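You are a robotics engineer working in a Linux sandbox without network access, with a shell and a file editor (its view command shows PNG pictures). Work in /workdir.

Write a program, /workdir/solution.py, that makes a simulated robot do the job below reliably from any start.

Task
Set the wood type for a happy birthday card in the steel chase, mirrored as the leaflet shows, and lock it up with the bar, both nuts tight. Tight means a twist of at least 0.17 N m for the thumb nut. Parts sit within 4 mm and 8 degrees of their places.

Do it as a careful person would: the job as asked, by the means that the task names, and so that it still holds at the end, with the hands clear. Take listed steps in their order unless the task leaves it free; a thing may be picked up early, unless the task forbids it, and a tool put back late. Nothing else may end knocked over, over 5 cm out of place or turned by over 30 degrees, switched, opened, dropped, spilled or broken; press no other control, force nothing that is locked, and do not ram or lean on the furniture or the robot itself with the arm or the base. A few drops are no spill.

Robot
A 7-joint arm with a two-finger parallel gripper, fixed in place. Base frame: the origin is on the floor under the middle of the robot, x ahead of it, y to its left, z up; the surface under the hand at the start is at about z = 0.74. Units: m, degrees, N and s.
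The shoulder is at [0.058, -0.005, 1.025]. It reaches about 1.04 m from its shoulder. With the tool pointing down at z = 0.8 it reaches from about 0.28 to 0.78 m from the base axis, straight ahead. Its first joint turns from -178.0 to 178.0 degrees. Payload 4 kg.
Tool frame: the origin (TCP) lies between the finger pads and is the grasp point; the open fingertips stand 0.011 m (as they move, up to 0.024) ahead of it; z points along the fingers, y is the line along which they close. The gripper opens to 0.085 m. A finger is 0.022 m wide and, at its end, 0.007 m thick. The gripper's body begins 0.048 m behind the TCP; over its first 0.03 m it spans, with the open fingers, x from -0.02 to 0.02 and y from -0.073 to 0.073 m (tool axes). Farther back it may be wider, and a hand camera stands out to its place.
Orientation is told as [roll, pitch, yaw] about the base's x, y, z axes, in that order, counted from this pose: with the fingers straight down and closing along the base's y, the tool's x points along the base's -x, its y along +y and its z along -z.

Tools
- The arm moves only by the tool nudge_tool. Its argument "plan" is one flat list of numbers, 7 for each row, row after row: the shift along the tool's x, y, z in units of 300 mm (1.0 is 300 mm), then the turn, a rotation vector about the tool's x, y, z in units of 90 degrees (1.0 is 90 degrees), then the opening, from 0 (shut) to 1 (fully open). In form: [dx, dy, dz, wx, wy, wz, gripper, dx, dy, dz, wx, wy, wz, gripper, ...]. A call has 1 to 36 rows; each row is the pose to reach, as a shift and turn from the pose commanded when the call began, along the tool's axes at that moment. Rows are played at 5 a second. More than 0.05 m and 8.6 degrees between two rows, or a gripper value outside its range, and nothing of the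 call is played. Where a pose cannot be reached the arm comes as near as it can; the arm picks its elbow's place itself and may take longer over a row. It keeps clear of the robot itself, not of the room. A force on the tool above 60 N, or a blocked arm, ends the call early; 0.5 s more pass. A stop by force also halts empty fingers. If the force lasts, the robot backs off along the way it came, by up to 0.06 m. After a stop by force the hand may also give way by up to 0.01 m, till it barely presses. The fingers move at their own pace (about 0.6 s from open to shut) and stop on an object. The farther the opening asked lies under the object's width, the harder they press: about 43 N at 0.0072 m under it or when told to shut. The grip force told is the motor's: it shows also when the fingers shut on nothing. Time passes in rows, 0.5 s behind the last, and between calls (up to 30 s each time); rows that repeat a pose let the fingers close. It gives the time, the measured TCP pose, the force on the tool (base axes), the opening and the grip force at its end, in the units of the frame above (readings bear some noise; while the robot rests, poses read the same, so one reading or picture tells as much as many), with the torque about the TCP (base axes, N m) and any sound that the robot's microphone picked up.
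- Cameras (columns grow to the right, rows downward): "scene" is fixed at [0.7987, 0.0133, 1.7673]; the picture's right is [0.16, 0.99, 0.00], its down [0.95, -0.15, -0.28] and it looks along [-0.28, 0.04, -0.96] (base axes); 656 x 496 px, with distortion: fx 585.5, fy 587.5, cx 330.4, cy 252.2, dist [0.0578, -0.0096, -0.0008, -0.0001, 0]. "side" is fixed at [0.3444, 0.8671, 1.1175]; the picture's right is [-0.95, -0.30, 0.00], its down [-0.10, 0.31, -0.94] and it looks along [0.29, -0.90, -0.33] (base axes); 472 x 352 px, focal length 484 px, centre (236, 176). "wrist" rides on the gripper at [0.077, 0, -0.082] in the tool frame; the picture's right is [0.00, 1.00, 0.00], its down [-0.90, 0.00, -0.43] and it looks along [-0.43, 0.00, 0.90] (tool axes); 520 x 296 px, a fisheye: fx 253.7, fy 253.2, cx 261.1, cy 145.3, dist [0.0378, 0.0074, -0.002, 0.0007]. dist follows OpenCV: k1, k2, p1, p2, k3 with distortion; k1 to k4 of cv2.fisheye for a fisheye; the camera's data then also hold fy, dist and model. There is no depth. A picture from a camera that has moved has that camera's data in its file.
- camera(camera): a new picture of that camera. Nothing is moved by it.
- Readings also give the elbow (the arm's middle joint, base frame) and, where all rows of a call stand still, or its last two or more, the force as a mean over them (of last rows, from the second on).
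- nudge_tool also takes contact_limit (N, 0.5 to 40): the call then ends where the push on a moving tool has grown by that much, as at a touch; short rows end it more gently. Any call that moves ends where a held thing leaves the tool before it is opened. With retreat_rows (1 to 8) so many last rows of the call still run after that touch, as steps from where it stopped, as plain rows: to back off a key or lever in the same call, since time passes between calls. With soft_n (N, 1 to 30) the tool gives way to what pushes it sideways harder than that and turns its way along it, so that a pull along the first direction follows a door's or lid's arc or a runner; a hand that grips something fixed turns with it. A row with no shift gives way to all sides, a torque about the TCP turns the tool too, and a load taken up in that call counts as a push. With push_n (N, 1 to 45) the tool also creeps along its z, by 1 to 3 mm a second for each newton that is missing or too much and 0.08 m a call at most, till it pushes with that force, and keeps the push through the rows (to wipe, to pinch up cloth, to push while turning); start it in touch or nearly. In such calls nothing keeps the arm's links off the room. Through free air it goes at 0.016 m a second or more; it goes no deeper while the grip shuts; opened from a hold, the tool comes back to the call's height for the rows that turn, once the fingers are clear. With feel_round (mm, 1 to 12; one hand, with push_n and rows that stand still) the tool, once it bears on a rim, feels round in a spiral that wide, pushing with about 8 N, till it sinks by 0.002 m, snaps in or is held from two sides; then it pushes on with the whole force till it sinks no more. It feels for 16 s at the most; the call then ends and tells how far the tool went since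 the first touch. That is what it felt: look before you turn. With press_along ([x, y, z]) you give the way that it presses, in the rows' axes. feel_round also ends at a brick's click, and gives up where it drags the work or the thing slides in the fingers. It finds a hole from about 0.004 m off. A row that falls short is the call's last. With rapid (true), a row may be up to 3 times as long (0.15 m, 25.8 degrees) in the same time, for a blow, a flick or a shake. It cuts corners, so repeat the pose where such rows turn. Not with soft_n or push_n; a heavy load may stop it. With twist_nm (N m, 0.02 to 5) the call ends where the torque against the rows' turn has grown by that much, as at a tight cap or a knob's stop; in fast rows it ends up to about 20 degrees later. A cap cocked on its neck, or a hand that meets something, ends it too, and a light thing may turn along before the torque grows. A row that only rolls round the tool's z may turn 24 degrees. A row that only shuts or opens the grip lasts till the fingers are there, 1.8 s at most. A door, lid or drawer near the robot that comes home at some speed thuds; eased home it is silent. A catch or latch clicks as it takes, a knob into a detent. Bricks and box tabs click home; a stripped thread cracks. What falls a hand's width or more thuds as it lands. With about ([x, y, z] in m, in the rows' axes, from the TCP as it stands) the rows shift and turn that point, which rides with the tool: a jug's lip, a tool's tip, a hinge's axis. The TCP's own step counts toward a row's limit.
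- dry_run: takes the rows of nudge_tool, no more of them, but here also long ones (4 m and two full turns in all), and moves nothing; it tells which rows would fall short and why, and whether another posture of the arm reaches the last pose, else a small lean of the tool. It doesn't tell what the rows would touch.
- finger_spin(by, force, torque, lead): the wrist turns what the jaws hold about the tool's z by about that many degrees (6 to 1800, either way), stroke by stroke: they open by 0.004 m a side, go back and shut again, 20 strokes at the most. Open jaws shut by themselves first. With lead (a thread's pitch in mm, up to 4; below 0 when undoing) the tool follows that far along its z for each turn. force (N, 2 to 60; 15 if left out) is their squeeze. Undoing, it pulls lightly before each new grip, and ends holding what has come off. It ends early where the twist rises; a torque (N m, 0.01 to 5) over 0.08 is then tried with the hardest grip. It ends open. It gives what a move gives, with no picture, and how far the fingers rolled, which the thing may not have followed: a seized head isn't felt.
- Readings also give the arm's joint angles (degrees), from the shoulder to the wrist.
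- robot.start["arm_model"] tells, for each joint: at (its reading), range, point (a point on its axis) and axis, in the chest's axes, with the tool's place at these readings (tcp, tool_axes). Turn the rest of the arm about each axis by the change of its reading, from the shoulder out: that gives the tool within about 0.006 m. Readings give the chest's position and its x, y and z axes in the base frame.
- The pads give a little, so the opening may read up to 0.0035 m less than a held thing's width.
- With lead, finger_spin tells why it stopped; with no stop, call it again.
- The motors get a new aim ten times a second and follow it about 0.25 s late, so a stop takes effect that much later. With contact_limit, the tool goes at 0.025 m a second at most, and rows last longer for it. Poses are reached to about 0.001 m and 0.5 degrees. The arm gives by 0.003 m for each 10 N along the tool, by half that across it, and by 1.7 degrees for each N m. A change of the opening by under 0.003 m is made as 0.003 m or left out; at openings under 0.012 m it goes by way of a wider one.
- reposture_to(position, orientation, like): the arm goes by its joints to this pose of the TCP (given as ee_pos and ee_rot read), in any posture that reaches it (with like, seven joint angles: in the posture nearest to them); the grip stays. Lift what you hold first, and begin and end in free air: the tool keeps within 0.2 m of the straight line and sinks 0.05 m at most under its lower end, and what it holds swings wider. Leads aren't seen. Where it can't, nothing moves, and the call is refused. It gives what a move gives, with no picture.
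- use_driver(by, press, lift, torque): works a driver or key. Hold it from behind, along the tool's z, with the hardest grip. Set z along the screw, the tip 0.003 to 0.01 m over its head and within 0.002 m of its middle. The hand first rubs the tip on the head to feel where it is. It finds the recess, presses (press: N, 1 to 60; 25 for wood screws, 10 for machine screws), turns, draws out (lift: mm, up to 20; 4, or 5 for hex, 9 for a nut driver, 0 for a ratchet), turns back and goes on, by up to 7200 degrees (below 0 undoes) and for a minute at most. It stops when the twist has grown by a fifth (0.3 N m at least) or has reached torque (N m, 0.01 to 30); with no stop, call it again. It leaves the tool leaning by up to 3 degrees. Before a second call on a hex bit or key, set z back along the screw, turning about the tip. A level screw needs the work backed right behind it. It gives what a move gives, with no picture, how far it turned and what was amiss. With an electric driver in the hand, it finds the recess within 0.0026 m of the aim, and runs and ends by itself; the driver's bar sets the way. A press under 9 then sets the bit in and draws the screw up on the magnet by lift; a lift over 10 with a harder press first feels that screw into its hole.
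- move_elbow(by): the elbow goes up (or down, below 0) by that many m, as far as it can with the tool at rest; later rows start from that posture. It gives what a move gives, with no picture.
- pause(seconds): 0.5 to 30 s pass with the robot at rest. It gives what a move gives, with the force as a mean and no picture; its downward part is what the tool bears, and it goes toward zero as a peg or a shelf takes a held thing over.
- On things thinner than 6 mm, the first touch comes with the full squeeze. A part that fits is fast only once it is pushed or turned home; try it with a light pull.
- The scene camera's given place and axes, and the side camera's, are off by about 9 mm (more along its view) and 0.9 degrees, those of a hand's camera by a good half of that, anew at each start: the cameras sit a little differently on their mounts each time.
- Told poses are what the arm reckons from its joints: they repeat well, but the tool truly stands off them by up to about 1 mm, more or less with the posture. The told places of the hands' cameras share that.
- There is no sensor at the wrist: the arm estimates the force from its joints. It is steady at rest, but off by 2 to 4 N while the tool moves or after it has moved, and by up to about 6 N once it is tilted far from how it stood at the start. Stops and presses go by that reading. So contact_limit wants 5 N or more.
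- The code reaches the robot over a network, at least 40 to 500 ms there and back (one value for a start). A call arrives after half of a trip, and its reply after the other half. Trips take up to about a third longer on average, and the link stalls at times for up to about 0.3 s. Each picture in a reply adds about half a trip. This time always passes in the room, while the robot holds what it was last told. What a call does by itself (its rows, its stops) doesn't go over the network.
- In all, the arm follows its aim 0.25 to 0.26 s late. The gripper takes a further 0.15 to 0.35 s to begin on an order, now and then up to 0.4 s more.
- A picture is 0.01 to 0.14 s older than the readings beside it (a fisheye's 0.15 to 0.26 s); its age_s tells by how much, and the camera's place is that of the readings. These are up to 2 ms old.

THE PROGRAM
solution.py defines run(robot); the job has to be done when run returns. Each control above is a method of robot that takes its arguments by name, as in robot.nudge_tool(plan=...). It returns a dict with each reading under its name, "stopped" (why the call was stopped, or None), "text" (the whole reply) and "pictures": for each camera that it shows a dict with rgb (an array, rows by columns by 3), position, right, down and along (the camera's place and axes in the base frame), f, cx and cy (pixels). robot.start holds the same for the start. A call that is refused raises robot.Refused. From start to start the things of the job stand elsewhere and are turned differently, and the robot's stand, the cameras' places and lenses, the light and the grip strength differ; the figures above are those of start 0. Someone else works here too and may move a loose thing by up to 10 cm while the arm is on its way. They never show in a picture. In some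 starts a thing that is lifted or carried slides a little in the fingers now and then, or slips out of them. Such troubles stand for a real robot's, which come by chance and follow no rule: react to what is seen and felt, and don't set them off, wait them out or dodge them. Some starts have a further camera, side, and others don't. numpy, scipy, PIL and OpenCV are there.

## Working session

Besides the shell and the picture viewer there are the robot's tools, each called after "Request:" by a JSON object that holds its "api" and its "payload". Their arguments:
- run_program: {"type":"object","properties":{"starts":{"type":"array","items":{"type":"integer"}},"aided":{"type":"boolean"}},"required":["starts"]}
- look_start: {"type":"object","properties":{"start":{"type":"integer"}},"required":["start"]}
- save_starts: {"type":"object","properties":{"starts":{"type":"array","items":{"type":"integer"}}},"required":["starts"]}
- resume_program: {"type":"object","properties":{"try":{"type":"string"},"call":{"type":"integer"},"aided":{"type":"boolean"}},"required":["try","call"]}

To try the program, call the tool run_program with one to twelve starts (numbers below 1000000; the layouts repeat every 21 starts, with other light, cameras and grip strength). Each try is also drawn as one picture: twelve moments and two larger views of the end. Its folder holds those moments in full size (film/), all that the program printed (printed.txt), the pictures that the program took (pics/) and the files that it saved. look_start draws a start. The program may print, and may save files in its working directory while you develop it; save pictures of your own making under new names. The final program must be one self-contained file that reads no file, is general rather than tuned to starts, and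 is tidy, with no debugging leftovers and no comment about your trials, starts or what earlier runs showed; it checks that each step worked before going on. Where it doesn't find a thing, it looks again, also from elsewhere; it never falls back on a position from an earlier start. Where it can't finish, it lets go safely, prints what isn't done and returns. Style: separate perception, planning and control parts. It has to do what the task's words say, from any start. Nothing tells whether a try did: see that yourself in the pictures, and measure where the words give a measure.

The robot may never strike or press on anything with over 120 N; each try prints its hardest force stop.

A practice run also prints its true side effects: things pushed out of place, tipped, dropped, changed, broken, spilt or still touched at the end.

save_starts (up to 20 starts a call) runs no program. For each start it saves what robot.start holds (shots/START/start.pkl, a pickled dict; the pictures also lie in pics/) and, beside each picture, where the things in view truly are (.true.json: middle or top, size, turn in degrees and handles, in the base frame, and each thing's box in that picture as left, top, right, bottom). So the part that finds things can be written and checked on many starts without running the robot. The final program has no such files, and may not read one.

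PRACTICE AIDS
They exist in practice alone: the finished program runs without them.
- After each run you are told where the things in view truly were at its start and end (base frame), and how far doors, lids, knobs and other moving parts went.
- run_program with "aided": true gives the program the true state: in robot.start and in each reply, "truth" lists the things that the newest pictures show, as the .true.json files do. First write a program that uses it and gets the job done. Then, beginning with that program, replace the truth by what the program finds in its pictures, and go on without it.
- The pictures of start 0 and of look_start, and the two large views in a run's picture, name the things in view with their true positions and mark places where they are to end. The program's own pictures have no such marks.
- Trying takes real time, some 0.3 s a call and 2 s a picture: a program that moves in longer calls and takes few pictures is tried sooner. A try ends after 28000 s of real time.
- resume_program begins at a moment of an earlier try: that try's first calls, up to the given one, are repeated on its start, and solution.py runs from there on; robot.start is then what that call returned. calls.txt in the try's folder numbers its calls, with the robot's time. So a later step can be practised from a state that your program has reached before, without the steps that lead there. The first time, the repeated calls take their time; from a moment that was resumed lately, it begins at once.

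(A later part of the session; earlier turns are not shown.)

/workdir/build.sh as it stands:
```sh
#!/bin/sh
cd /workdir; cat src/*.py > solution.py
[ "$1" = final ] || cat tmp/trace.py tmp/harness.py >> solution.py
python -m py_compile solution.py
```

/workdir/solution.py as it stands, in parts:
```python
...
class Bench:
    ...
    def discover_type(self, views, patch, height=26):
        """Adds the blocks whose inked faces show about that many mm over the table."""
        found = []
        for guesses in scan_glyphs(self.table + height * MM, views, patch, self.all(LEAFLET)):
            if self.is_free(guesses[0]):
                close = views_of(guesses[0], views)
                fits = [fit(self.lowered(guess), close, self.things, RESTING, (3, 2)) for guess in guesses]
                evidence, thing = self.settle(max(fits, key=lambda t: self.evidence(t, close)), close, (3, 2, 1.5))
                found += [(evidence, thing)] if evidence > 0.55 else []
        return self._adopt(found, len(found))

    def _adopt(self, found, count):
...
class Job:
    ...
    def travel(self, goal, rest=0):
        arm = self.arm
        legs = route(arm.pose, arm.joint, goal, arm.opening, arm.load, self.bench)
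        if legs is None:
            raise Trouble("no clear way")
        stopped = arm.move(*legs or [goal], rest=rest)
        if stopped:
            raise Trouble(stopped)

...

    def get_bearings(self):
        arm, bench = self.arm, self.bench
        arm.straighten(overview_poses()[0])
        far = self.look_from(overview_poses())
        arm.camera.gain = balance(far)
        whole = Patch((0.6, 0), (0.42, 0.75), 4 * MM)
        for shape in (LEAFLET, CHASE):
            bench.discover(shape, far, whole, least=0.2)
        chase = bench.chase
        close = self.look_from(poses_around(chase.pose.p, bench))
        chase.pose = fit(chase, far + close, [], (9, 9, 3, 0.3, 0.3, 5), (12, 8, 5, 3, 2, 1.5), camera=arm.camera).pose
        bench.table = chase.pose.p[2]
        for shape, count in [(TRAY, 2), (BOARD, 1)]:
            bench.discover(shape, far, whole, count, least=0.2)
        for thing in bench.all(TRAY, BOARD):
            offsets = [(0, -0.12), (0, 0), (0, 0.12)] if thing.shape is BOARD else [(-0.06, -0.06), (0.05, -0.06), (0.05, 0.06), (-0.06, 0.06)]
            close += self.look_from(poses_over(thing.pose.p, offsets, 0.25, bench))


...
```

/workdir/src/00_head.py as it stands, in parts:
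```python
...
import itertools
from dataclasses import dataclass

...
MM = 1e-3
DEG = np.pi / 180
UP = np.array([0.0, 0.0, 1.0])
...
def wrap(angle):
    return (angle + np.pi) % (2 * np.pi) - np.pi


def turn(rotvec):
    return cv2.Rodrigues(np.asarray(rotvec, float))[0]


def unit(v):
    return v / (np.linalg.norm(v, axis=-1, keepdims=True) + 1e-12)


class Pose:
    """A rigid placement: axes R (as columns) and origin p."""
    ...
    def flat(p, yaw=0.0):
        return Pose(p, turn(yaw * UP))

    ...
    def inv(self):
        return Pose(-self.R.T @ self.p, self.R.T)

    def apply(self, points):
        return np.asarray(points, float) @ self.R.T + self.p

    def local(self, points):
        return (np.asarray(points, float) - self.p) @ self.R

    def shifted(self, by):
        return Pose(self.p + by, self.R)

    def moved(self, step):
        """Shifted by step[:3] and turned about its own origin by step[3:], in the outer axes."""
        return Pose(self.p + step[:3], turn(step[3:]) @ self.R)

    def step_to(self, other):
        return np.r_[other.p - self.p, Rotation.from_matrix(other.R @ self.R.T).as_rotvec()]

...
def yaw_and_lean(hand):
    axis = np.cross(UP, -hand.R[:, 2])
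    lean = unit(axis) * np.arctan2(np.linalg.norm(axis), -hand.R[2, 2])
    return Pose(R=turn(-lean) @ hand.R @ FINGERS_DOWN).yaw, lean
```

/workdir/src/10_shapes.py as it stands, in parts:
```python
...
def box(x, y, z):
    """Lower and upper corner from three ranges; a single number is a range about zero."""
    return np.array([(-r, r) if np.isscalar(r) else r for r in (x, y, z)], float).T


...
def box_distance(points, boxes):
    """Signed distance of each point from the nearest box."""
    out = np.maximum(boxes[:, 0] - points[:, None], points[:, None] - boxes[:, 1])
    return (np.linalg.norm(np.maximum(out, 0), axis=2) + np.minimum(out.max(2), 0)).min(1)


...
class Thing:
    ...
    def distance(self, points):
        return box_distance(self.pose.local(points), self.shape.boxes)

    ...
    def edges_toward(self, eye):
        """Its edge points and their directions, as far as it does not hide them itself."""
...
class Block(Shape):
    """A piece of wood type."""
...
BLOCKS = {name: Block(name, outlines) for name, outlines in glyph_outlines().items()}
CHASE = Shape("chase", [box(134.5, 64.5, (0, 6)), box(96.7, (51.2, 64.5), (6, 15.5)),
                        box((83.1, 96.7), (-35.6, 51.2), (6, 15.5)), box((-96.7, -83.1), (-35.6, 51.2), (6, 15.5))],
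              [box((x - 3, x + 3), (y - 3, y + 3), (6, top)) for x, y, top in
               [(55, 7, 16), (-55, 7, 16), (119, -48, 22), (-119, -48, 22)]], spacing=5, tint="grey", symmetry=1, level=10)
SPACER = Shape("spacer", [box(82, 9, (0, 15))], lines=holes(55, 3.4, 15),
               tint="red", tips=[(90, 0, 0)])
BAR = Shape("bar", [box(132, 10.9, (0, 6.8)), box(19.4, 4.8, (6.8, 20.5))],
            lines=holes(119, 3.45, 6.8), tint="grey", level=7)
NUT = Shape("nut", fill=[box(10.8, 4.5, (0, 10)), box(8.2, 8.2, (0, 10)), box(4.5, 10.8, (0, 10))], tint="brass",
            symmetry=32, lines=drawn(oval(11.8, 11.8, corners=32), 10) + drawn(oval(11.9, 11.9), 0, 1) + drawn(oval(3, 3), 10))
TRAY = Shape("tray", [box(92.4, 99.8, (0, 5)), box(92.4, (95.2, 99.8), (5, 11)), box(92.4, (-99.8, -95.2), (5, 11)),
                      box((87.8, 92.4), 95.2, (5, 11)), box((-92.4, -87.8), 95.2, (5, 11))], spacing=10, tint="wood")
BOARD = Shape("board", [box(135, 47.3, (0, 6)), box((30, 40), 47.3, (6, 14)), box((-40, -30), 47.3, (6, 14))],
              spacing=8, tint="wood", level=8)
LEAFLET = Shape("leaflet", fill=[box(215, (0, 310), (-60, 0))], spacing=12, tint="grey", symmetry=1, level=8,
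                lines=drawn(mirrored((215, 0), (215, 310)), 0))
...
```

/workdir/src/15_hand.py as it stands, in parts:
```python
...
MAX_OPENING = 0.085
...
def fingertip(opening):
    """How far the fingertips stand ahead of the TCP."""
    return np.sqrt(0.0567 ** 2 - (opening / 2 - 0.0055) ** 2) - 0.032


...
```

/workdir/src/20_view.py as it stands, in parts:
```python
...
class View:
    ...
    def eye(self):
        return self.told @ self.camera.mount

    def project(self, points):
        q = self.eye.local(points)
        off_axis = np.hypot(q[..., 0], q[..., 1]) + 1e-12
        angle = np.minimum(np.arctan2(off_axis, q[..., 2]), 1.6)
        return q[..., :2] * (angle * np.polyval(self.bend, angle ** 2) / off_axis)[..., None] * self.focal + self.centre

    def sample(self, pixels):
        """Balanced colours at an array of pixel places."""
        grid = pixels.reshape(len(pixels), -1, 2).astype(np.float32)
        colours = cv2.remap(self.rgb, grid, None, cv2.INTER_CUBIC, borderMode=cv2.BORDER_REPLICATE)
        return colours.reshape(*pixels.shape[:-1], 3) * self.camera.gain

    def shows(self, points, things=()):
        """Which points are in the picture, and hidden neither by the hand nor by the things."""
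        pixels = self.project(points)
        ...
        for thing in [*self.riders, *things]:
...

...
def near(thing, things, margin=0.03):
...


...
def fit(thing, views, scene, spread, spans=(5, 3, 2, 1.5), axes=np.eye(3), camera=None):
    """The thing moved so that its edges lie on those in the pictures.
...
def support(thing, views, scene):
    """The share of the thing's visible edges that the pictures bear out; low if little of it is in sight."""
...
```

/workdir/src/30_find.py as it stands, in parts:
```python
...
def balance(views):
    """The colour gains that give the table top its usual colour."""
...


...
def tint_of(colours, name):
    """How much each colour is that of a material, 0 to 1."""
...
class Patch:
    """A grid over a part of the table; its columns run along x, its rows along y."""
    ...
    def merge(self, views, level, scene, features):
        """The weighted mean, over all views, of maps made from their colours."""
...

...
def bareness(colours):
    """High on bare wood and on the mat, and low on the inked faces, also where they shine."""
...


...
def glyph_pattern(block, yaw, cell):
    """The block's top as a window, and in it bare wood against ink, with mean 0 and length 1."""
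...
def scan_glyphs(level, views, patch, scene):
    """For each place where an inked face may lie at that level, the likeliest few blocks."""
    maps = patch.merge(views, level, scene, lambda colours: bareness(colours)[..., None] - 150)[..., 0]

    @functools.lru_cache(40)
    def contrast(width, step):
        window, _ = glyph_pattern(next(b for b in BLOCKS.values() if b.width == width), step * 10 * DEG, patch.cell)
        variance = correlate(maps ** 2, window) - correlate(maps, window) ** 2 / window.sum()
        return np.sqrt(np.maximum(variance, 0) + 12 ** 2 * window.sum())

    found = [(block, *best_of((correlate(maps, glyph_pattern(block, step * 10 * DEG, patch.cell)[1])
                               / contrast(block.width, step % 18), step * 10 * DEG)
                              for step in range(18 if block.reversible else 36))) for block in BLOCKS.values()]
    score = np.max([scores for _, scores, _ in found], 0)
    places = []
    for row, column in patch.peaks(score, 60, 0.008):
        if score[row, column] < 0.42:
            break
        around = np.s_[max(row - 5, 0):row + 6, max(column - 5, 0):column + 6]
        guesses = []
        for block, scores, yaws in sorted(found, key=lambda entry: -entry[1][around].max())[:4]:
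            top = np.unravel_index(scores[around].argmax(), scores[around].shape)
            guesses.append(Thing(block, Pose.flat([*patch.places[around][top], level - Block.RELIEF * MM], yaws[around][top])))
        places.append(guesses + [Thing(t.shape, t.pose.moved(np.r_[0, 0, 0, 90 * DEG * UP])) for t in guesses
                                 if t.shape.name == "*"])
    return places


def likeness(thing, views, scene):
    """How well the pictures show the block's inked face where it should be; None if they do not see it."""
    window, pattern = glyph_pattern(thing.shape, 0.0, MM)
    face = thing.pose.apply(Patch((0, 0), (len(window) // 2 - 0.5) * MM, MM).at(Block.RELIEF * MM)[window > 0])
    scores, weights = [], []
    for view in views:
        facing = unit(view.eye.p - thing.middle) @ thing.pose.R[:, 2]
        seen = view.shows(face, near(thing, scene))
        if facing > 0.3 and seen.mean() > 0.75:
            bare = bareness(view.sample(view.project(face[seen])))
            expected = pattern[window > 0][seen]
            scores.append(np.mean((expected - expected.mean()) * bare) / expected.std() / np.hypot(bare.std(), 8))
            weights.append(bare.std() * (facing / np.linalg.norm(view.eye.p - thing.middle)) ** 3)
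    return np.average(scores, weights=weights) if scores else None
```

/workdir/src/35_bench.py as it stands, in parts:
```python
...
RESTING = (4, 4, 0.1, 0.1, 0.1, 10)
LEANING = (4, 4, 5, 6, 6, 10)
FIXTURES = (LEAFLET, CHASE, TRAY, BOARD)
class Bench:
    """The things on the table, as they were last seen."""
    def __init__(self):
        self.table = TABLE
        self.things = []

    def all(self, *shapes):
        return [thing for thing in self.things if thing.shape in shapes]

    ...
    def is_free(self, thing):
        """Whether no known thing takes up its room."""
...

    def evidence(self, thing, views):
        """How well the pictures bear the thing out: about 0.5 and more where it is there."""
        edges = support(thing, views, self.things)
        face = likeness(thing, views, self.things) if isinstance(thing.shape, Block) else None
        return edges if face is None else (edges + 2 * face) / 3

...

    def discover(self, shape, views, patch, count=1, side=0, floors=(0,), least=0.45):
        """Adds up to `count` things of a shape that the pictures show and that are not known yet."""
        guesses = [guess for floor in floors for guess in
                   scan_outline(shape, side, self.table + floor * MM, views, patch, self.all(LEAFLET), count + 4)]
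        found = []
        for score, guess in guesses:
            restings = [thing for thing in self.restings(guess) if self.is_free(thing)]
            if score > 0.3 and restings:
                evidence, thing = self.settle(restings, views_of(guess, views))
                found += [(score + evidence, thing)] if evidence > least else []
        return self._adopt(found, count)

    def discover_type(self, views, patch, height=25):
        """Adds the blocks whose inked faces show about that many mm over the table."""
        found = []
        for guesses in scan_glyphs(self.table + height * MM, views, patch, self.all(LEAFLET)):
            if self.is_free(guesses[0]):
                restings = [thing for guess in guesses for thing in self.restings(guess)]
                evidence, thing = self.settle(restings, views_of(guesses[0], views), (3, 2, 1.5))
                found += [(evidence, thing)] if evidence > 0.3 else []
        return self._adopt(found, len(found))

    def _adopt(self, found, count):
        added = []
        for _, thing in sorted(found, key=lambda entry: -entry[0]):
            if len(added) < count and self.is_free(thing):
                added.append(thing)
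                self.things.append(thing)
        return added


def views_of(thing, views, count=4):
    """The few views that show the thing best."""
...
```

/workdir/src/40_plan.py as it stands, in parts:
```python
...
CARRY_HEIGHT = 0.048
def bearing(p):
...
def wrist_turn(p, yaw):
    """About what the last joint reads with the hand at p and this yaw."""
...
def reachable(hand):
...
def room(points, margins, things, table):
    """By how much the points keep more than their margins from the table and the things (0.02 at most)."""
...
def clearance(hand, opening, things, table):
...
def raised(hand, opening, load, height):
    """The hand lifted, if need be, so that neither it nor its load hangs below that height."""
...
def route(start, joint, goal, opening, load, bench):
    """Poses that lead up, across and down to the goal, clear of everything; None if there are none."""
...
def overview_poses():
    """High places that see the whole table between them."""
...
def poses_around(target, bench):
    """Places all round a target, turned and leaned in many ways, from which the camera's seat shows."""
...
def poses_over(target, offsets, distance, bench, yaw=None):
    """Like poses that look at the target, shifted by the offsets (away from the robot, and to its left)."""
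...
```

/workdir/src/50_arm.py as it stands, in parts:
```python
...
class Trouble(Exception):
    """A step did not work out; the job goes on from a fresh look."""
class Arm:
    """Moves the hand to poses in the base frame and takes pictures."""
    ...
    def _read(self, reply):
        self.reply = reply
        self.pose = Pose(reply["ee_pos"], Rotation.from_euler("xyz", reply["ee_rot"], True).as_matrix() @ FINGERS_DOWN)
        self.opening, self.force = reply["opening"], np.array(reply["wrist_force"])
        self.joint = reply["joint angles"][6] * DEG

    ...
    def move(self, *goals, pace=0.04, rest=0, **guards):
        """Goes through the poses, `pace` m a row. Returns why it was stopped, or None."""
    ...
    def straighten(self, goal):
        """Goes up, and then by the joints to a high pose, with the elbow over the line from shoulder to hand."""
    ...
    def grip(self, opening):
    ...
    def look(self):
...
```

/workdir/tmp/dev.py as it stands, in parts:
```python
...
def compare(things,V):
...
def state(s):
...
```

```bash
cd /workdir; python - <<'E'
s=open('src/30_find.py').read()
s=s.replace('''        places.append(guesses + [Thing(t.shape, t.pose.moved(np.r_[0, 0, 0, 90 * DEG * UP])) for t in guesses
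                                 if t.shape.name == "*"])''','''        places.append(guesses + [Thing(daisy.shape, daisy.pose @ Pose.flat((0, 0, 0), petals * 45 * DEG))
                                 for daisy in guesses if daisy.shape.name == "*" for petals in (1, 2, 3)])''')
open('src/30_find.py','w').write(s)
s=open('src/35_bench.py').read()
s=s.replace('''            if self.is_free(guesses[0]):
                restings = [thing for guess in guesses for thing in self.restings(guess)]
                evidence, thing = self.settle(restings, views_of(guesses[0], views), (3, 2, 1.5))
                found += [(evidence, thing)] if evidence > 0.3 else []
''','''            close = views_of(guesses[0], views)
            if self.is_free(guesses[0]) and is_inked_wood(guesses[0], close):
                restings = [thing for guess in guesses for thing in self.restings(guess)]
                evidence, thing = self.settle(restings, close, (3, 2, 1.5))
                found += [(evidence, thing)] if evidence > 0.6 else []
''')
s=s.replace('''    def _adopt(''','''    def follow_chase(self, views):
        """Refits the chase, and moves what lies in it along. False if it is not about where it was."""
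        chase = self.chase
        seen = fit(chase, views, self.things, (2, 2, 0.1, 0.03, 0.03, 2), (3, 2, 1.5))
        if support(seen, views, self.things) < 0.4:
            return False
        shift = seen.pose @ chase.pose.inv()
        for thing in self.things:
            if thing is chase or self.in_chase(thing):
                thing.pose = shift @ thing.pose
        return True

    def in_chase(self, thing):
        return thing.shape not in FIXTURES and np.all(abs(self.chase.pose.local(thing.middle)[:2]) < CHASE.high[:2])

    def confirm(self, thing, views):
        """Refits a known thing; False if the pictures do not show it about where it was."""
        evidence, seen = self.settle([thing], views_of(thing, views), thing)
        if evidence > (0.55 if isinstance(thing.shape, Block) and thing.side == 0 else 0.45):
            thing.pose = seen.pose
            return True
        return False

    def forget_gone(self, views, centre, radius):
        """Drops the loose things about a place that should be in plain sight and are not."""
        for thing in [t for t in self.things if t.shape not in FIXTURES]:
            if np.linalg.norm((thing.middle - centre)[:2]) < radius:
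                clear = [view for view in views_of(thing, views) if in_plain_sight(thing, view, self.things)]
                if clear and self.evidence(thing, clear) < 0.4 and not self.confirm(thing, clear):
                    self.things.remove(thing)

    def _adopt(''')
a=s.index('    def evidence('); b=s.index('    def discover(')
s=s[:a]+'''    def evidence(self, thing, views, scene=None):
        """How well the pictures bear the thing out: 0.6 to 0.9 where it is there."""
        scene = self.things if scene is None else scene
        edges = support(thing, views, scene)
        face = likeness(thing, views, scene) if isinstance(thing.shape, Block) else None
        return edges if face is None else (edges + 2 * face) / 3

    def settle(self, guesses, views, instead_of=None, spans=(5, 3, 2, 1.5)):
        """The best fit near some guesses, with its evidence: as it rests, unless the pictures say otherwise."""
        scene = [thing for thing in self.things if thing is not instead_of]
        fits = [fit(guess, views, scene, LEANING if guess.slant > DEG and len(views) > 1 else RESTING, spans)
                for guess in guesses]
        score, thing = max(((self.evidence(t, views, scene), t) for t in fits), key=lambda entry: entry[0])
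        if len(views) > 1:
            free = fit(thing, views, scene, LEANING, spans)
            gain = self.evidence(free, views, scene) - score
            if gain > 0.03 and abs(free.pose.apply(free.shape.corners) - thing.pose.apply(free.shape.corners)).max() > 2 * MM:
                return score + gain, free
        return score, thing

'''+s[b:]
s=s.replace("self.settle(restings, close, (3, 2, 1.5))","self.settle(restings, close, spans=(3, 2, 1.5))")
s+='''

def in_plain_sight(thing, view, scene):
    points = thing.edges_toward(view.eye.p)[0]
    return unit(view.eye.p - thing.middle)[2] > 0.65 and view.shows(points, near(thing, scene)).mean() > 0.6


def is_inked_wood(block, views):
    """Whether there is wood about the block's face, and no wood's colour where its ink should be."""
    window, pattern = glyph_pattern(block.shape, 0.0, MM)
    colours = np.mean([view.sample(view.project(face_points(block))) for view in views], 0)
    inked = pattern[window > 0] < 0.7 * pattern.min()
    return (tint_of(colours[pattern[window > 0] > 0], "wood").mean() > 0.3
            and bareness(colours[inked]).mean() < 0.8 * bareness(colours[~inked]).mean())
'''
open('src/35_bench.py','w').write(s)
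s=open('src/30_find.py').read()
s=s.replace('''def likeness(''','''def face_points(block):
    window, _ = glyph_pattern(block.shape, 0.0, MM)
    return block.pose.apply(Patch((0, 0), (len(window) // 2 - 0.5) * MM, MM).at(Block.RELIEF * MM)[window > 0])


def likeness(''').replace('''    face = thing.pose.apply(Patch((0, 0), (len(window) // 2 - 0.5) * MM, MM).at(Block.RELIEF * MM)[window > 0])
''','''    face = face_points(thing)
''')
open('src/30_find.py','w').write(s)
E
cat > src/45_grasp.py <<'E'


# =============================================================================
# Planning: the forme, and how each part gets to its place in it
# =============================================================================

ROWS = (("*YPPAH*", 1), ("YADHTRIB", -1))
SPARE_TYPE = "EL"
PLATE_TOP, SPACER_Y, STUD_Y, WALL_X = 6.0, 7.0, -48.0, 83.0


@dataclass(eq=False)
class Slot:
    """A place in the chase. Type is set from one wall on; `row` tells on which side of the spacer."""
    name: str
    shape: Shape
    pose: Pose
    let_go: float = 0.0
    row: int = 0
    first: bool = False


def forme():
    """All places in the order of the leaflet's steps, in the chase's frame."""
    def at(x, y, z=0.0):
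        return Pose(np.array([x, y, PLATE_TOP + z]) * MM)

    slots = [Slot("the spacer", SPACER, at(0, SPACER_Y))]
    for letters, row in ROWS:
        edge = -WALL_X
        for i, letter in enumerate(letters):
            block = BLOCKS[letter]
            place = at(edge + block.width / 2, SPACER_Y + row * (9 + block.LENGTH / 2))
            slots.append(Slot(f"{letter} in the {'top' if row > 0 else 'bottom'} row", block, place, 4 * MM, row, i == 0))
            edge += block.width
    slots.append(Slot("the bar", BAR, at(0, STUD_Y)))
    return slots + [Slot(f"the {side} nut", NUT, at(x, STUD_Y, 7)) for side, x in (("left", -119), ("right", 119))]


def alike(shape):
    """The turns about its own z after which a part does just as well."""
    count = 12 if shape is NUT else 2 if getattr(shape, "reversible", True) else 1
    return [Pose.flat((0, 0, 0), k * 2 * np.pi / count) for k in range(count)]


def is_in_place(thing, slot, chase, shift=2.8 * MM, height=2.2 * MM, angle=5 * DEG):
    seen = slot.pose.inv() @ chase.pose.inv() @ thing.pose
    twist = 0 if slot.shape is NUT else min(abs(wrap(seen.yaw - other.yaw)) for other in alike(slot.shape))
    return (thing.shape is slot.shape and thing.side == 0 and np.hypot(*seen.p[:2]) < shift and abs(seen.p[2]) < height
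            and max(twist, seen.tilt) < min(angle, shift / slot.shape.radius))


@dataclass(eq=False)
class Grasp:
    """Where the hand is in the part's frame, and the part's width between the pads."""
    hand: Pose
    width: float
    cost: float

    @property
    def open(self):
        return self.width + 7 * MM


def handle_of(shape):
    """The box by which a part is held, and how many mm the fingertips may reach down it, best first."""
    if shape is NUT:
        return box(12, 12, (0, 10)) * MM, (5.2, 4.2)
    if shape is BAR:
        return shape.boxes[1], (11, 9)
    return shape.boxes[0], (10, 8) if shape is SPACER else (7.5, 6, 10)


def grasps_of(part, slides=(0, 2, -2, 4, -4, 6.5, -6.5)):
    """For each way to turn the hand to a part, the grasps that differ in depth and in place along the pads."""
    (low, high), depths = handle_of(part.shape)
    half, up = (high - low) / 2, np.eye(3)[np.argmax(abs(part.pose.R[2]))] * np.sign(max(part.pose.R[2], key=abs))
    if part.shape is NUT:
        closings = [(turn(k * 30 * DEG * UP)[:, 0], 2 * half[0]) for k in range(12)]
    else:
        closings = [(sign * axis, 2 * size) for axis, size in zip(np.eye(3), half) for sign in (1, -1)
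                    if axis @ up == 0 and size < 0.03]
    for pitch in (0, 7, -7, 14, -14, 22, -22, 30, -30, 40, -40, 50, -50, 60, -60):
        for y, width in closings:
            z = -turn(pitch * DEG * y) @ up
            x = np.cross(y, z)
            to_face = (half / np.maximum(abs(z), 1e-6)).min()
            yield sorted((Grasp(Pose((low + high) / 2 + (depth * MM - to_face - fingertip(width)) * z + slide * MM * x,
                                     np.c_[x, y, z]), width, abs(slide) + 3 * rank)
                          for rank, depth in enumerate(depths) for slide in slides), key=lambda grasp: grasp.cost)


def hover(hand, opening, load, bench):
    """Where the hand waits and looks before it goes down to that pose."""
    return raised(hand.shifted(0.03 * UP), opening, load, bench.table + CARRY_HEIGHT)


def can_reach(pose, grasp, bench):
    hand = pose @ grasp.hand
    return reachable(hand) and reachable(hand.shifted(0.05 * UP))


def grasp_room(part, grasp, others, bench):
    """The room that the hand has about a part: open, shut, and on its way from above."""
    hand, everything = part.pose @ grasp.hand, [part, *others]
    trials = [(hand, grasp.open, everything), (hand, grasp.width, others), (hand.shifted(0.012 * UP), grasp.open, everything)]
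    least = np.inf
    for pose, opening, things in trials:
        least = min(least, clearance(pose, opening, things, bench.table))
        if least < -MM:
            break
    return least


def plan_move(part, goals, bench, accept=lambda goal: True):
    """A grasp that serves both where the part is and at one of the goals, as (grasp, goal); None if none does."""
    others = [thing for thing in bench.things if thing is not part]
    slides = (0,) if part.shape is NUT else (0, 2, -2, 4, -4, 6.5, -6.5) + (20, -20) * (part.shape is SPACER)
    accept = functools.lru_cache(None)(accept)
    for wanted in (0.3 * MM, -0.5 * MM):
        for family in grasps_of(part, slides):
            if not can_reach(part.pose, family[0], bench):
                continue
            within = [goal for goal in goals if can_reach(goal, family[0], bench)
                      and clearance(goal @ family[0].hand, family[0].open, [], bench.table) > -8 * MM]
            within.sort(key=lambda goal: abs(wrist_turn(goal.p, yaw_and_lean(goal @ family[0].hand)[0])) > 110 * DEG)
            for grasp in family if within else []:
                if grasp_room(part, grasp, others, bench) > wanted:
                    for goal in within:
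                        if grasp_room(Thing(part.shape, goal), grasp, others, bench) > wanted and accept(goal):
                            return grasp, goal
    return None


def plan_setting(part, slot, bench):
    """The move that takes an upright part straight to its place."""
    place = (bench.chase.pose @ slot.pose).shifted(slot.let_go * UP)
    return plan_move(part, [place @ other for other in alike(part.shape)], bench) if part.side == 0 else None


def plan_staging(part, slot, bench, moves=3):
    """A move to a free spot, standing or lying so that the rest takes fewer than that many moves more."""
    def leads_on(goal, more):
        before, part.pose = part.pose, goal
        try:
            return bool(plan_setting(part, slot, bench) if more == 0 else plan_staging(part, slot, bench, more))
        finally:
            part.pose = before

    spots = free_spots(part, bench)
    for more in range(moves):
        sides = [0] if more == 0 else [part.side if part.side < 5 else 1] if part.side else []
        for side, spot in itertools.product(sides, spots):
            goals = [Pose.flat(spot, bearing(spot) + k * 45 * DEG) @ part.shape.rests[side] for k in range(8)]
            goals = [goal for goal in goals if has_room(Thing(part.shape, goal), part, bench)]
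            plan = plan_move(part, goals, bench, lambda goal: leads_on(goal, more))
            if plan:
                return plan
    return None


def has_room(thing, instead_of, bench):
    points = thing.pose.apply(thing.shape.points)
    others = [other for other in bench.things if other is not instead_of]
    return room(points + 12 * MM * UP * (points[:, 2:] < points[:, 2].min() + 12 * MM) * 0 + 4 * MM * UP, 3 * MM, others, bench.table) > 0


def free_spots(part, bench, count=3):
    """Places on the mat or in the trays with most room about them, within easy reach."""
    places = np.vstack([bench.mat, *(tray.pose.apply(Patch((0, 0), 0.06, 0.015).at(5 * MM).reshape(-1, 3))
                                     for tray in bench.all(TRAY))])
    free = np.min([thing.distance(places + 4 * MM * UP * 0) if thing.shape is not TRAY else
                   box_distance(thing.pose.local(places), TRAY.boxes[1:]) for thing in bench.things if thing is not part], 0)
    worth = np.minimum(free, part.shape.radius + 0.05) - 0.3 * abs(np.linalg.norm(places[:, :2], axis=1) - 0.55)
    worth -= 0.03 * np.linalg.norm(places - bench.chase.pose.p, axis=1)
    spots = []
    for i in np.argsort(-worth):
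        if len(spots) < count and free[i] > 0.025 and all(np.linalg.norm(places[i] - spot) > 0.08 for spot in spots):
            spots.append(places[i])
    return spots
E
python - <<'E'
s=open('/workdir/src/45_grasp.py').read()
s=s.replace("points + 12 * MM * UP * (points[:, 2:] < points[:, 2].min() + 12 * MM) * 0 + 4 * MM * UP","points + 4 * MM * UP").replace("places + 4 * MM * UP * 0","places")
open('/workdir/src/45_grasp.py','w').write(s)
s=open('/workdir/src/35_bench.py').read()
s=s.replace("        self.things = []\n","        self.things = []\n        self.mat = np.zeros((0, 3))\n")
s=s.replace("    def follow_chase(",'''    def discover_mat(self, views):
        """Notes places well within the open part of the cutting mat."""
        patch = Patch((0.6, 0), (0.3, 0.6), 0.005)
        green = patch.merge(views, self.table, self.all(LEAFLET), lambda colours: tint_of(colours, "mat")[..., None])
        inner = ndimage.distance_transform_edt(cv2.blur(green, (3, 3)) > 0.5) * patch.cell > 0.03
        places = patch.at(self.table)[::3, ::3][inner[::3, ::3]]
        self.mat = places[np.linalg.norm(places - self.chase.pose.p, axis=1) < 0.3]

    def follow_chase(''')
open('/workdir/src/35_bench.py','w').write(s)
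E
cat > src/60_job.py <<'E'


# =============================================================================
# Control: looking
# =============================================================================

WHOLE_TABLE = Patch((0.6, 0), (0.42, 0.75), 4 * MM)
TRIANGLE = [(-0.03, -0.06), (0.04, 0), (-0.03, 0.06)]
SQUARE = [(-0.06, -0.06), (0.05, -0.06), (0.05, 0.06), (-0.06, 0.06)]
LINE = [(0, -0.12), (0, 0), (0, 0.12)]


class Scout:
    """Takes the camera round and keeps the bench up to date."""

    def __init__(self, arm, bench, slots):
        self.arm, self.bench = arm, bench
        self.stock = Counter([slot.shape for slot in slots] + [BLOCKS[name] for name in SPARE_TYPE])

    def travel(self, goal, rest=2):
        arm = self.arm
        legs = route(arm.aim, arm.joint, goal, max(arm.opening, arm.asked), arm.load, self.bench)
        if legs is None:
            raise Trouble("no clear way")
        stopped = arm.move(*legs or [goal], rest=rest)
        if stopped:
            raise Trouble(stopped)

    def look_from(self, poses):
        views = []
        for pose in poses:
            self.travel(pose)
            views.append(self.arm.look())
        return views

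    def look_at(self, place, offsets=TRIANGLE, distance=0.22):
        self.arm.asked = MAX_OPENING
        return self.look_from(poses_over(place, offsets, distance, self.bench, yaw_and_lean(self.arm.aim)[0]))

    def missing(self):
        return self.stock - Counter(thing.shape for thing in self.bench.things)

    def get_bearings(self):
        arm, bench = self.arm, self.bench
        arm.straighten(overview_poses()[0])
        far = self.look_from(overview_poses())
        arm.camera.gain = balance(far)
        for shape in (LEAFLET, CHASE):
            bench.discover(shape, far, WHOLE_TABLE, least=0.2)
        chase = bench.chase
        close = self.look_from(poses_around(chase.pose.p, bench))
        chase.pose = fit(chase, far + close, [], (9, 9, 3, 0.3, 0.3, 5), (12, 8, 5, 3, 2, 1.5), camera=arm.camera).pose
        bench.table = chase.pose.p[2]
        bench.discover_mat(far)
        for shape, count in [(TRAY, 2), (BOARD, 1)]:
            bench.discover(shape, far, WHOLE_TABLE, count, least=0.2)
        for thing in sorted(bench.all(TRAY, BOARD), key=lambda thing: thing.pose.p[1]):
            close += self.look_from(poses_over(thing.pose.p, LINE if thing.shape is BOARD else SQUARE, 0.25, bench))
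            bench.confirm(thing, close)
        places = np.array([thing.pose.p[:2] for thing in bench.all(CHASE, TRAY, BOARD)])
        self.take_stock(close, (places.min(0) + places.max(0)) / 2, np.ptp(places, axis=0) / 2 + 0.17)

    def take_stock(self, views, centre, half):
        """Adds whichever missing parts the pictures show about a place."""
        bench = self.bench
        for shape in (BAR, SPACER):
            if self.missing()[shape]:
                bench.discover(shape, views, Patch(centre[:2], half + shape.radius, 3 * MM), floors=[10])
        patch = Patch(centre[:2], half, 1.3 * MM)
        if self.missing()[NUT]:
            bench.discover(NUT, views, patch, self.missing()[NUT], floors=[3])
        bench.discover_type(views, patch)


# =============================================================================
# Control: the job
# =============================================================================

class Job:
    def __init__(self, robot):
        self.arm, self.bench, self.slots = Arm(robot), Bench(), forme()
        self.scout = Scout(self.arm, self.bench, self.slots)

    def occupant(self, slot):
        return next((t for t in self.bench.all(slot.shape) if is_in_place(t, slot, self.bench.chase)), None)

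    def loose(self, shape):
        placed = [self.occupant(slot) for slot in self.slots if slot.shape is shape]
        return [thing for thing in self.bench.all(shape) if thing not in placed]

    def fill(self, slot):
        """Brings one part to its place, or one move nearer to it."""
        bench = self.bench
        parts = self.loose(slot.shape)
        if not parts:
            raise Trouble("not found")
        for part in parts:
            plan = plan_setting(part, slot, bench)
            if plan:
                self.pick(part, plan[0])
                return self.set_in(part, *plan, slot)
        for part in parts:
            plan = plan_staging(part, slot, bench)
            if plan:
                self.pick(part, plan[0])
                return self.put_down(part, *plan)
        raise Trouble("no way to take it")

    def pick(self, part, grasp):
        arm, bench = self.arm, self.bench
        arm.asked = grasp.open
        self.scout.travel(hover(part.pose @ grasp.hand, grasp.open, None, bench))
        if not bench.confirm(part, [arm.look()]):
            raise Trouble("it is not where it was")
        hand = part.pose @ grasp.hand
        if arm.move(hand.shifted(0.015 * UP), hand, pace=0.005, contact_limit=8):
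            raise Trouble("the hand met something")
        arm.grip(0)
        if not -4.5 * MM < arm.opening - grasp.width < 2 * MM:
            raise Trouble("the grip missed")
        held = arm.pose.inv() @ part.pose
        arm.load = Thing(part.shape, held.shifted([0, -held.apply(part.shape.middle)[1], 0]))
        bench.things.remove(part)
        if arm.move(arm.aim.shifted(0.02 * UP), pace=0.01):
            raise Trouble("lifting failed")

    def carry(self, goal):
        """Takes the load over a goal and sees how it sits in the hand by now. Returns the picture."""
        arm = self.arm
        self.scout.travel(hover(goal @ arm.load.pose.inv(), arm.opening, arm.load, self.bench))
        view = arm.look()
        held = find_in_hand(arm.load, view)
        if held is None:
            raise Trouble("the part is no longer held as it was")
        arm.load = held
        view.riders.append(Thing(held.shape, arm.pose @ held.pose))
        return view

    def release(self, part, grasp):
        arm = self.arm
        part.pose = arm.pose @ arm.load.pose
        arm.grip(grasp.open)
        arm.load = None
        self.bench.things.append(part)
        arm.move(hover(arm.aim, grasp.open, None, self.bench), pace=0.015, rest=2)

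    def put_down(self, part, grasp, goal):
        self.carry(goal)
        hand = goal @ self.arm.load.pose.inv()
        self.arm.move(hand.shifted(0.01 * UP), hand.shifted(-MM * UP), pace=0.004, contact_limit=6)
        self.release(part, grasp)
        part.pose = goal

    def set_in(self, part, grasp, goal, slot):
        arm, bench = self.arm, self.bench
        way_round = Pose(R=(bench.chase.pose.inv() @ goal).R)
        if not bench.follow_chase([self.carry(goal)]):
            raise Trouble("the chase has moved")

        def hand_at(x, y, z, yaw=0.0):
            offset = Pose.flat(np.array([x, y, z]) * MM, yaw * DEG)
            return bench.chase.pose @ slot.pose @ offset @ way_round @ arm.load.pose.inv()

        if slot.row:
            self.slide_into_row(slot, hand_at)
        elif slot.shape is NUT:
            self.screw_on(hand_at)
        else:
            self.lower_onto_pins(slot, hand_at)
        self.release(part, grasp)
        part.pose = bench.chase.pose @ slot.pose @ way_round
        if not bench.confirm(part, [arm.look()]) or not is_in_place(part, slot, bench.chase):
            raise Trouble("it does not sit in its place")

    def slide_into_row(self, slot, hand_at):
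        """Down beside its place, over to the spacer and its neighbour, and down along them."""
        arm, depth = self.arm, slot.let_go / MM
        aside, off, against = 2.0, 1.5 * slot.row, -0.4 * slot.row
        along = aside if slot.first else -0.2
        arm.move(hand_at(aside, off, 27), pace=0.01)
        arm.move(hand_at(aside, off, 12.8), pace=0.004, contact_limit=8)
        arm.move(hand_at(along, against, 12.8), hand_at(along, against, depth), hand_at(-0.2, against, depth), pace=0.002, contact_limit=14)

    def lower_onto_pins(self, slot, hand_at):
        arm = self.arm
        top = 16 if slot.shape is BAR else 10
        if slot.shape is BAR:
            arm.move(hand_at(0, -3, 28), hand_at(0, -3, top + 2.5), pace=0.005)
        arm.move(hand_at(0, 0, top + 2.5), pace=0.005, rest=1)
        arm.move(hand_at(0, 0, -0.5), pace=0.002, contact_limit=8)

    def screw_on(self, hand_at):
        arm = self.arm
        arm.move(hand_at(0, 0, 12), pace=0.005, rest=1)
        arm.move(hand_at(0, 0, 0), pace=0.002, contact_limit=6)

    def work(self):
        self.scout.get_bearings()
        for slot in self.slots:
            for _ in range(4):
                if not self.occupant(slot):
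                    self.fill(slot)


def run(robot):
    Job(robot).work()
E
cat >> src/35_bench.py <<'E'


def find_in_hand(load, view):
    """The load as the picture shows it in the hand, where it may have slid and swung; None if it is not seen."""
    def fitted(step, spans):
        guess = Thing(load.shape, view.hand @ Pose(np.multiply(step[:3], MM), turn([0, step[3] * DEG, 0])) @ load.pose)
        thing = fit(guess, [view], [], (3, 1, 1, 0.5, 3, 1), spans, view.hand.R)
        return support(thing, [view], []), Thing(load.shape, view.hand.inv() @ thing.pose)

    score, thing = fitted((0, 0, 0, 0), (6, 4, 2.5, 1.5))
    if score < 0.6:
        trials = [fitted((x, 0, z, pitch), (8, 5, 3, 1.5)) for x in (-4, 0, 4) for z in (0, 4) for pitch in (-10, 0, 10)]
        score, thing = max([(score + 0.03, thing), *trials], key=lambda entry: entry[0])
    return thing if score > 0.4 else None
E
sed -i 's/^from dataclasses/from collections import Counter\nfrom dataclasses/' src/00_head.py
cat > tmp/trace.py <<'E'


TRACE=open('trace.txt','w')
def say(*a): print(*a,file=TRACE,flush=True)
def r1(v): return ' '.join('%.1f'%x for x in np.ravel(v))
def stp(a,b): return r1(a.step_to(b)/np.repeat([MM,DEG],3))
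def wrapm(cls,name,after):
    f=getattr(cls,name)
    def g(self,*a,**k):
        r=f(self,*a,**k); after(self,r,*a,**k); return r
    setattr(cls,name,g)
CUR={}
def ncall(arm): return len(arm.robot.log)-1 if not hasattr(arm.robot,'i') else arm.robot.i
_fill=Job.fill
def fill(self,slot,*a,**k):
    CUR['job']=self; CUR['slot']=slot; say('== #%d t%.0f'%(ncall(self.arm),self.arm.reply['time_s']),slot.name)
    try: return _fill(self,slot,*a,**k)
    except Trouble as e: say('  !! TROUBLE #%d'%ncall(self.arm),e); print('#%d'%ncall(self.arm),slot.name,'trouble:',e); raise
Job.fill=fill
def inslot(pose):
    j=CUR['job']; s=CUR['slot'].pose.inv()@j.bench.chase.pose.inv()@pose
    if abs(s.yaw)>np.pi/2: s=s@Pose.flat((0,0,0),np.pi)
    return stp(Pose(),s)
def _mv(self,r,*g,**k):
    if r or ('contact_limit' in k and self.load): say('   #%d'%ncall(self),'move',('STOP '+r[:45]) if r else '', 'at',inslot(self.pose@self.load.pose) if self.load and 'job' in CUR else r1(self.pose.p*1e3),'F',r1(self.force@CUR['job'].bench.chase.pose.R) if 'job' in CUR else '')
wrapm(Arm,'move',_mv)
def _pk(self,r,part,grasp):
    say('   #%d'%ncall(self.arm),'picked at',r1(part.middle*1e3),'side',part.side,'slant %.0f'%(part.slant/DEG),'w %.1f open %.1f'%(grasp.width*1e3,self.arm.opening*1e3),'grasp',r1(grasp.hand.p*1e3),'tilt %.0f'%(grasp.hand.tilt/DEG),'j',r1(self.arm.reply['joint angles']))
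wrapm(Job,'pick',_pk)
_fih=find_in_hand
def find_in_hand(load,view):
    t=_fih(load,view); say('   in hand:',(stp(load.pose,t.pose),'%.2f'%support(Thing(t.shape,view.hand@t.pose),[view],[])) if t else None); return t
_conf=Bench.confirm
def confirm(self,t,views):
    p=t.pose; r=_conf(self,t,views)
    if 'job' in CUR: say('   confirm',t.shape.name,r,'%.2f'%self.evidence(t,views_of(t,views)),'moved',stp(p,t.pose),('slot '+inslot(t.pose)) if self.in_chase(t) else '')
    return r
Bench.confirm=confirm
_fc=Bench.follow_chase
def follow_chase(self,views):
    p=self.chase.pose; r=_fc(self,views); say('   chase',r,'%.2f'%support(self.chase,views,self.things),stp(p,self.chase.pose)); return r
Bench.follow_chase=follow_chase
wrapm(Scout,'get_bearings',lambda s,r:say('known',' '.join(t.shape.name for t in s.bench.things),'| missing',[k.name for k in s.missing()],'table %.1f'%(s.bench.table*1e3)))
E
./build.sh; cat > tmp/t.py <<'E'
exec(open('/workdir/tmp/dev.py').read())
for s in map(int,sys.argv[1:]):
    cam,b,V=state(s); b.things=b.all(*FIXTURES); b.discover_mat(V[:7]); sl=forme(); sc=Scout(None,b,sl)
    places = np.array([thing.pose.p[:2] for thing in b.all(CHASE, TRAY, BOARD)]); t0=time.time()
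    sc.take_stock(V[7:], (places.min(0) + places.max(0)) / 2, np.ptp(places, axis=0) / 2 + 0.17)
    print(s,compare(b.things,V),[k.name for k in sc.missing()],round(time.time()-t0),len(b.mat)); placed=[]; o=[]
    for slot in sl:
        t0=time.time(); parts=[t for t in b.all(slot.shape) if t not in placed]
        if not parts: continue
        for part in parts:
            p=plan_setting(part,slot,b); k=''
            if p: break
        else:
            p=plan_staging(part,slot,b); k='STAGE'
        o.append('%s%s(%s)%s'%(k,slot.shape.name,'none' if not p else 't%.0f c%.0f'%(p[0].hand.tilt/DEG,p[0].cost),'' if time.time()-t0<1 else '%.0fs'%(time.time()-t0)))
        part.pose=b.chase.pose@slot.pose; placed.append(part)
    print('  ',*o)
E
python tmp/t.py 51 53 60 > tmp/o1 2>&1 & python tmp/t.py 47 50; wait; cat tmp/o1
```

```text
47 ([], ['E', 'L']) [] 14 414
   spacer(t0 c0) *(t14 c0) Y(t0 c2) P(t7 c5) P(t0 c2) A(t7 c5) H(t0 c4) *(t0 c0) Y(t0 c0) A(t0 c2) D(t0 c2) H(t0 c2) T(t22 c10) R(t0 c2) I(t30 c10)1s B(t0 c2) bar(t14 c2) nut(t0 c0) nut(t0 c0)
50 ([], ['E', 'L']) [] 11 412
   spacer(t0 c20) *(t0 c0) Y(t0 c2) P(t0 c2) P(t0 c2) A(t0 c2) H(t0 c2) *(t0 c0) Y(t0 c0) A(t0 c2) D(t0 c2) H(t0 c2) T(t0 c2) R(t0 c2) I(t0 c6) B(t0 c2) bar(t7 c2) nut(t0 c0) nut(t0 c0)
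51 (['MISS I'], ['E', 'L']) ['I'] 13 455
   spacer(t0 c0) *(t0 c0) Y(t0 c2) P(t14 c7) P(t0 c2) A(t0 c2) H(t0 c2) *(t0 c0) Y(t0 c0) A(t0 c2) D(t0 c2) H(t0 c2) T(t0 c2) R(t0 c2) B(t7 c3) bar(t7 c2) nut(t0 c0) nut(t0 c0)
53 (['MISS I', 'Y~Y [-0.3 -0.1 -1.6] 0.0'], ['E', 'L']) ['I'] 12 409
   spacer(t0 c0) *(t7 c0) Y(t0 c2) P(t0 c2) P(t0 c2) A(t0 c2) H(t0 c2) *(t0 c0) Y(t0 c0) A(t0 c2) D(t14 c5) H(t0 c2) T(t14 c5) R(t0 c2) B(t0 c0) bar(t7 c2) nut(t0 c0) nut(t0 c0)
60 ([], ['E', 'L']) [] 13 260
   spacer(t0 c0) *(t0 c0) Y(t0 c2) P(t0 c2) P(t22 c10) A(t22 c10)2s H(t0 c2) *(t0 c0) Y(t0 c0) A(t0 c2) D(t7 c5) H(t0 c2) T(t0 c2) R(t0 c2) I(t0 c6) B(t0 c2) bar(t0 c2) nut(t0 c0) nut(t7 c0)
```

```bash
cd /workdir; ls; wc -l src/*.py tmp/*.py; cat build.sh
```

```text
__pycache__
build.sh
explore_lib.py
pics
runs
shots
solution.py
src
start0
tmp
    87 src/00_head.py
   196 src/10_shapes.py
    28 src/15_hand.py
   133 src/20_view.py
   189 src/30_find.py
   188 src/35_bench.py
   154 src/40_plan.py
   180 src/45_grasp.py
    73 src/50_arm.py
   206 src/60_job.py
    33 tmp/ba.py
    80 tmp/dev.py
    30 tmp/f1.py
    51 tmp/f2.py
    15 tmp/g1.py
    35 tmp/g2.py
    35 tmp/glyph.py
    20 tmp/harness.py
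    28 tmp/l1.py
    34 tmp/l2.py
     4 tmp/m.py
    17 tmp/mont.py
    16 tmp/o1.py
    29 tmp/o2.py
     8 tmp/ov.py
    19 tmp/ov2.py
    17 tmp/t.py
    43 tmp/trace.py
    87 tmp/vl.py
  2035 total
#!/bin/sh
cd /workdir; cat src/*.py > solution.py
[ "$1" = final ] || cat tmp/trace.py tmp/harness.py >> solution.py
python -m py_compile solution.py
```

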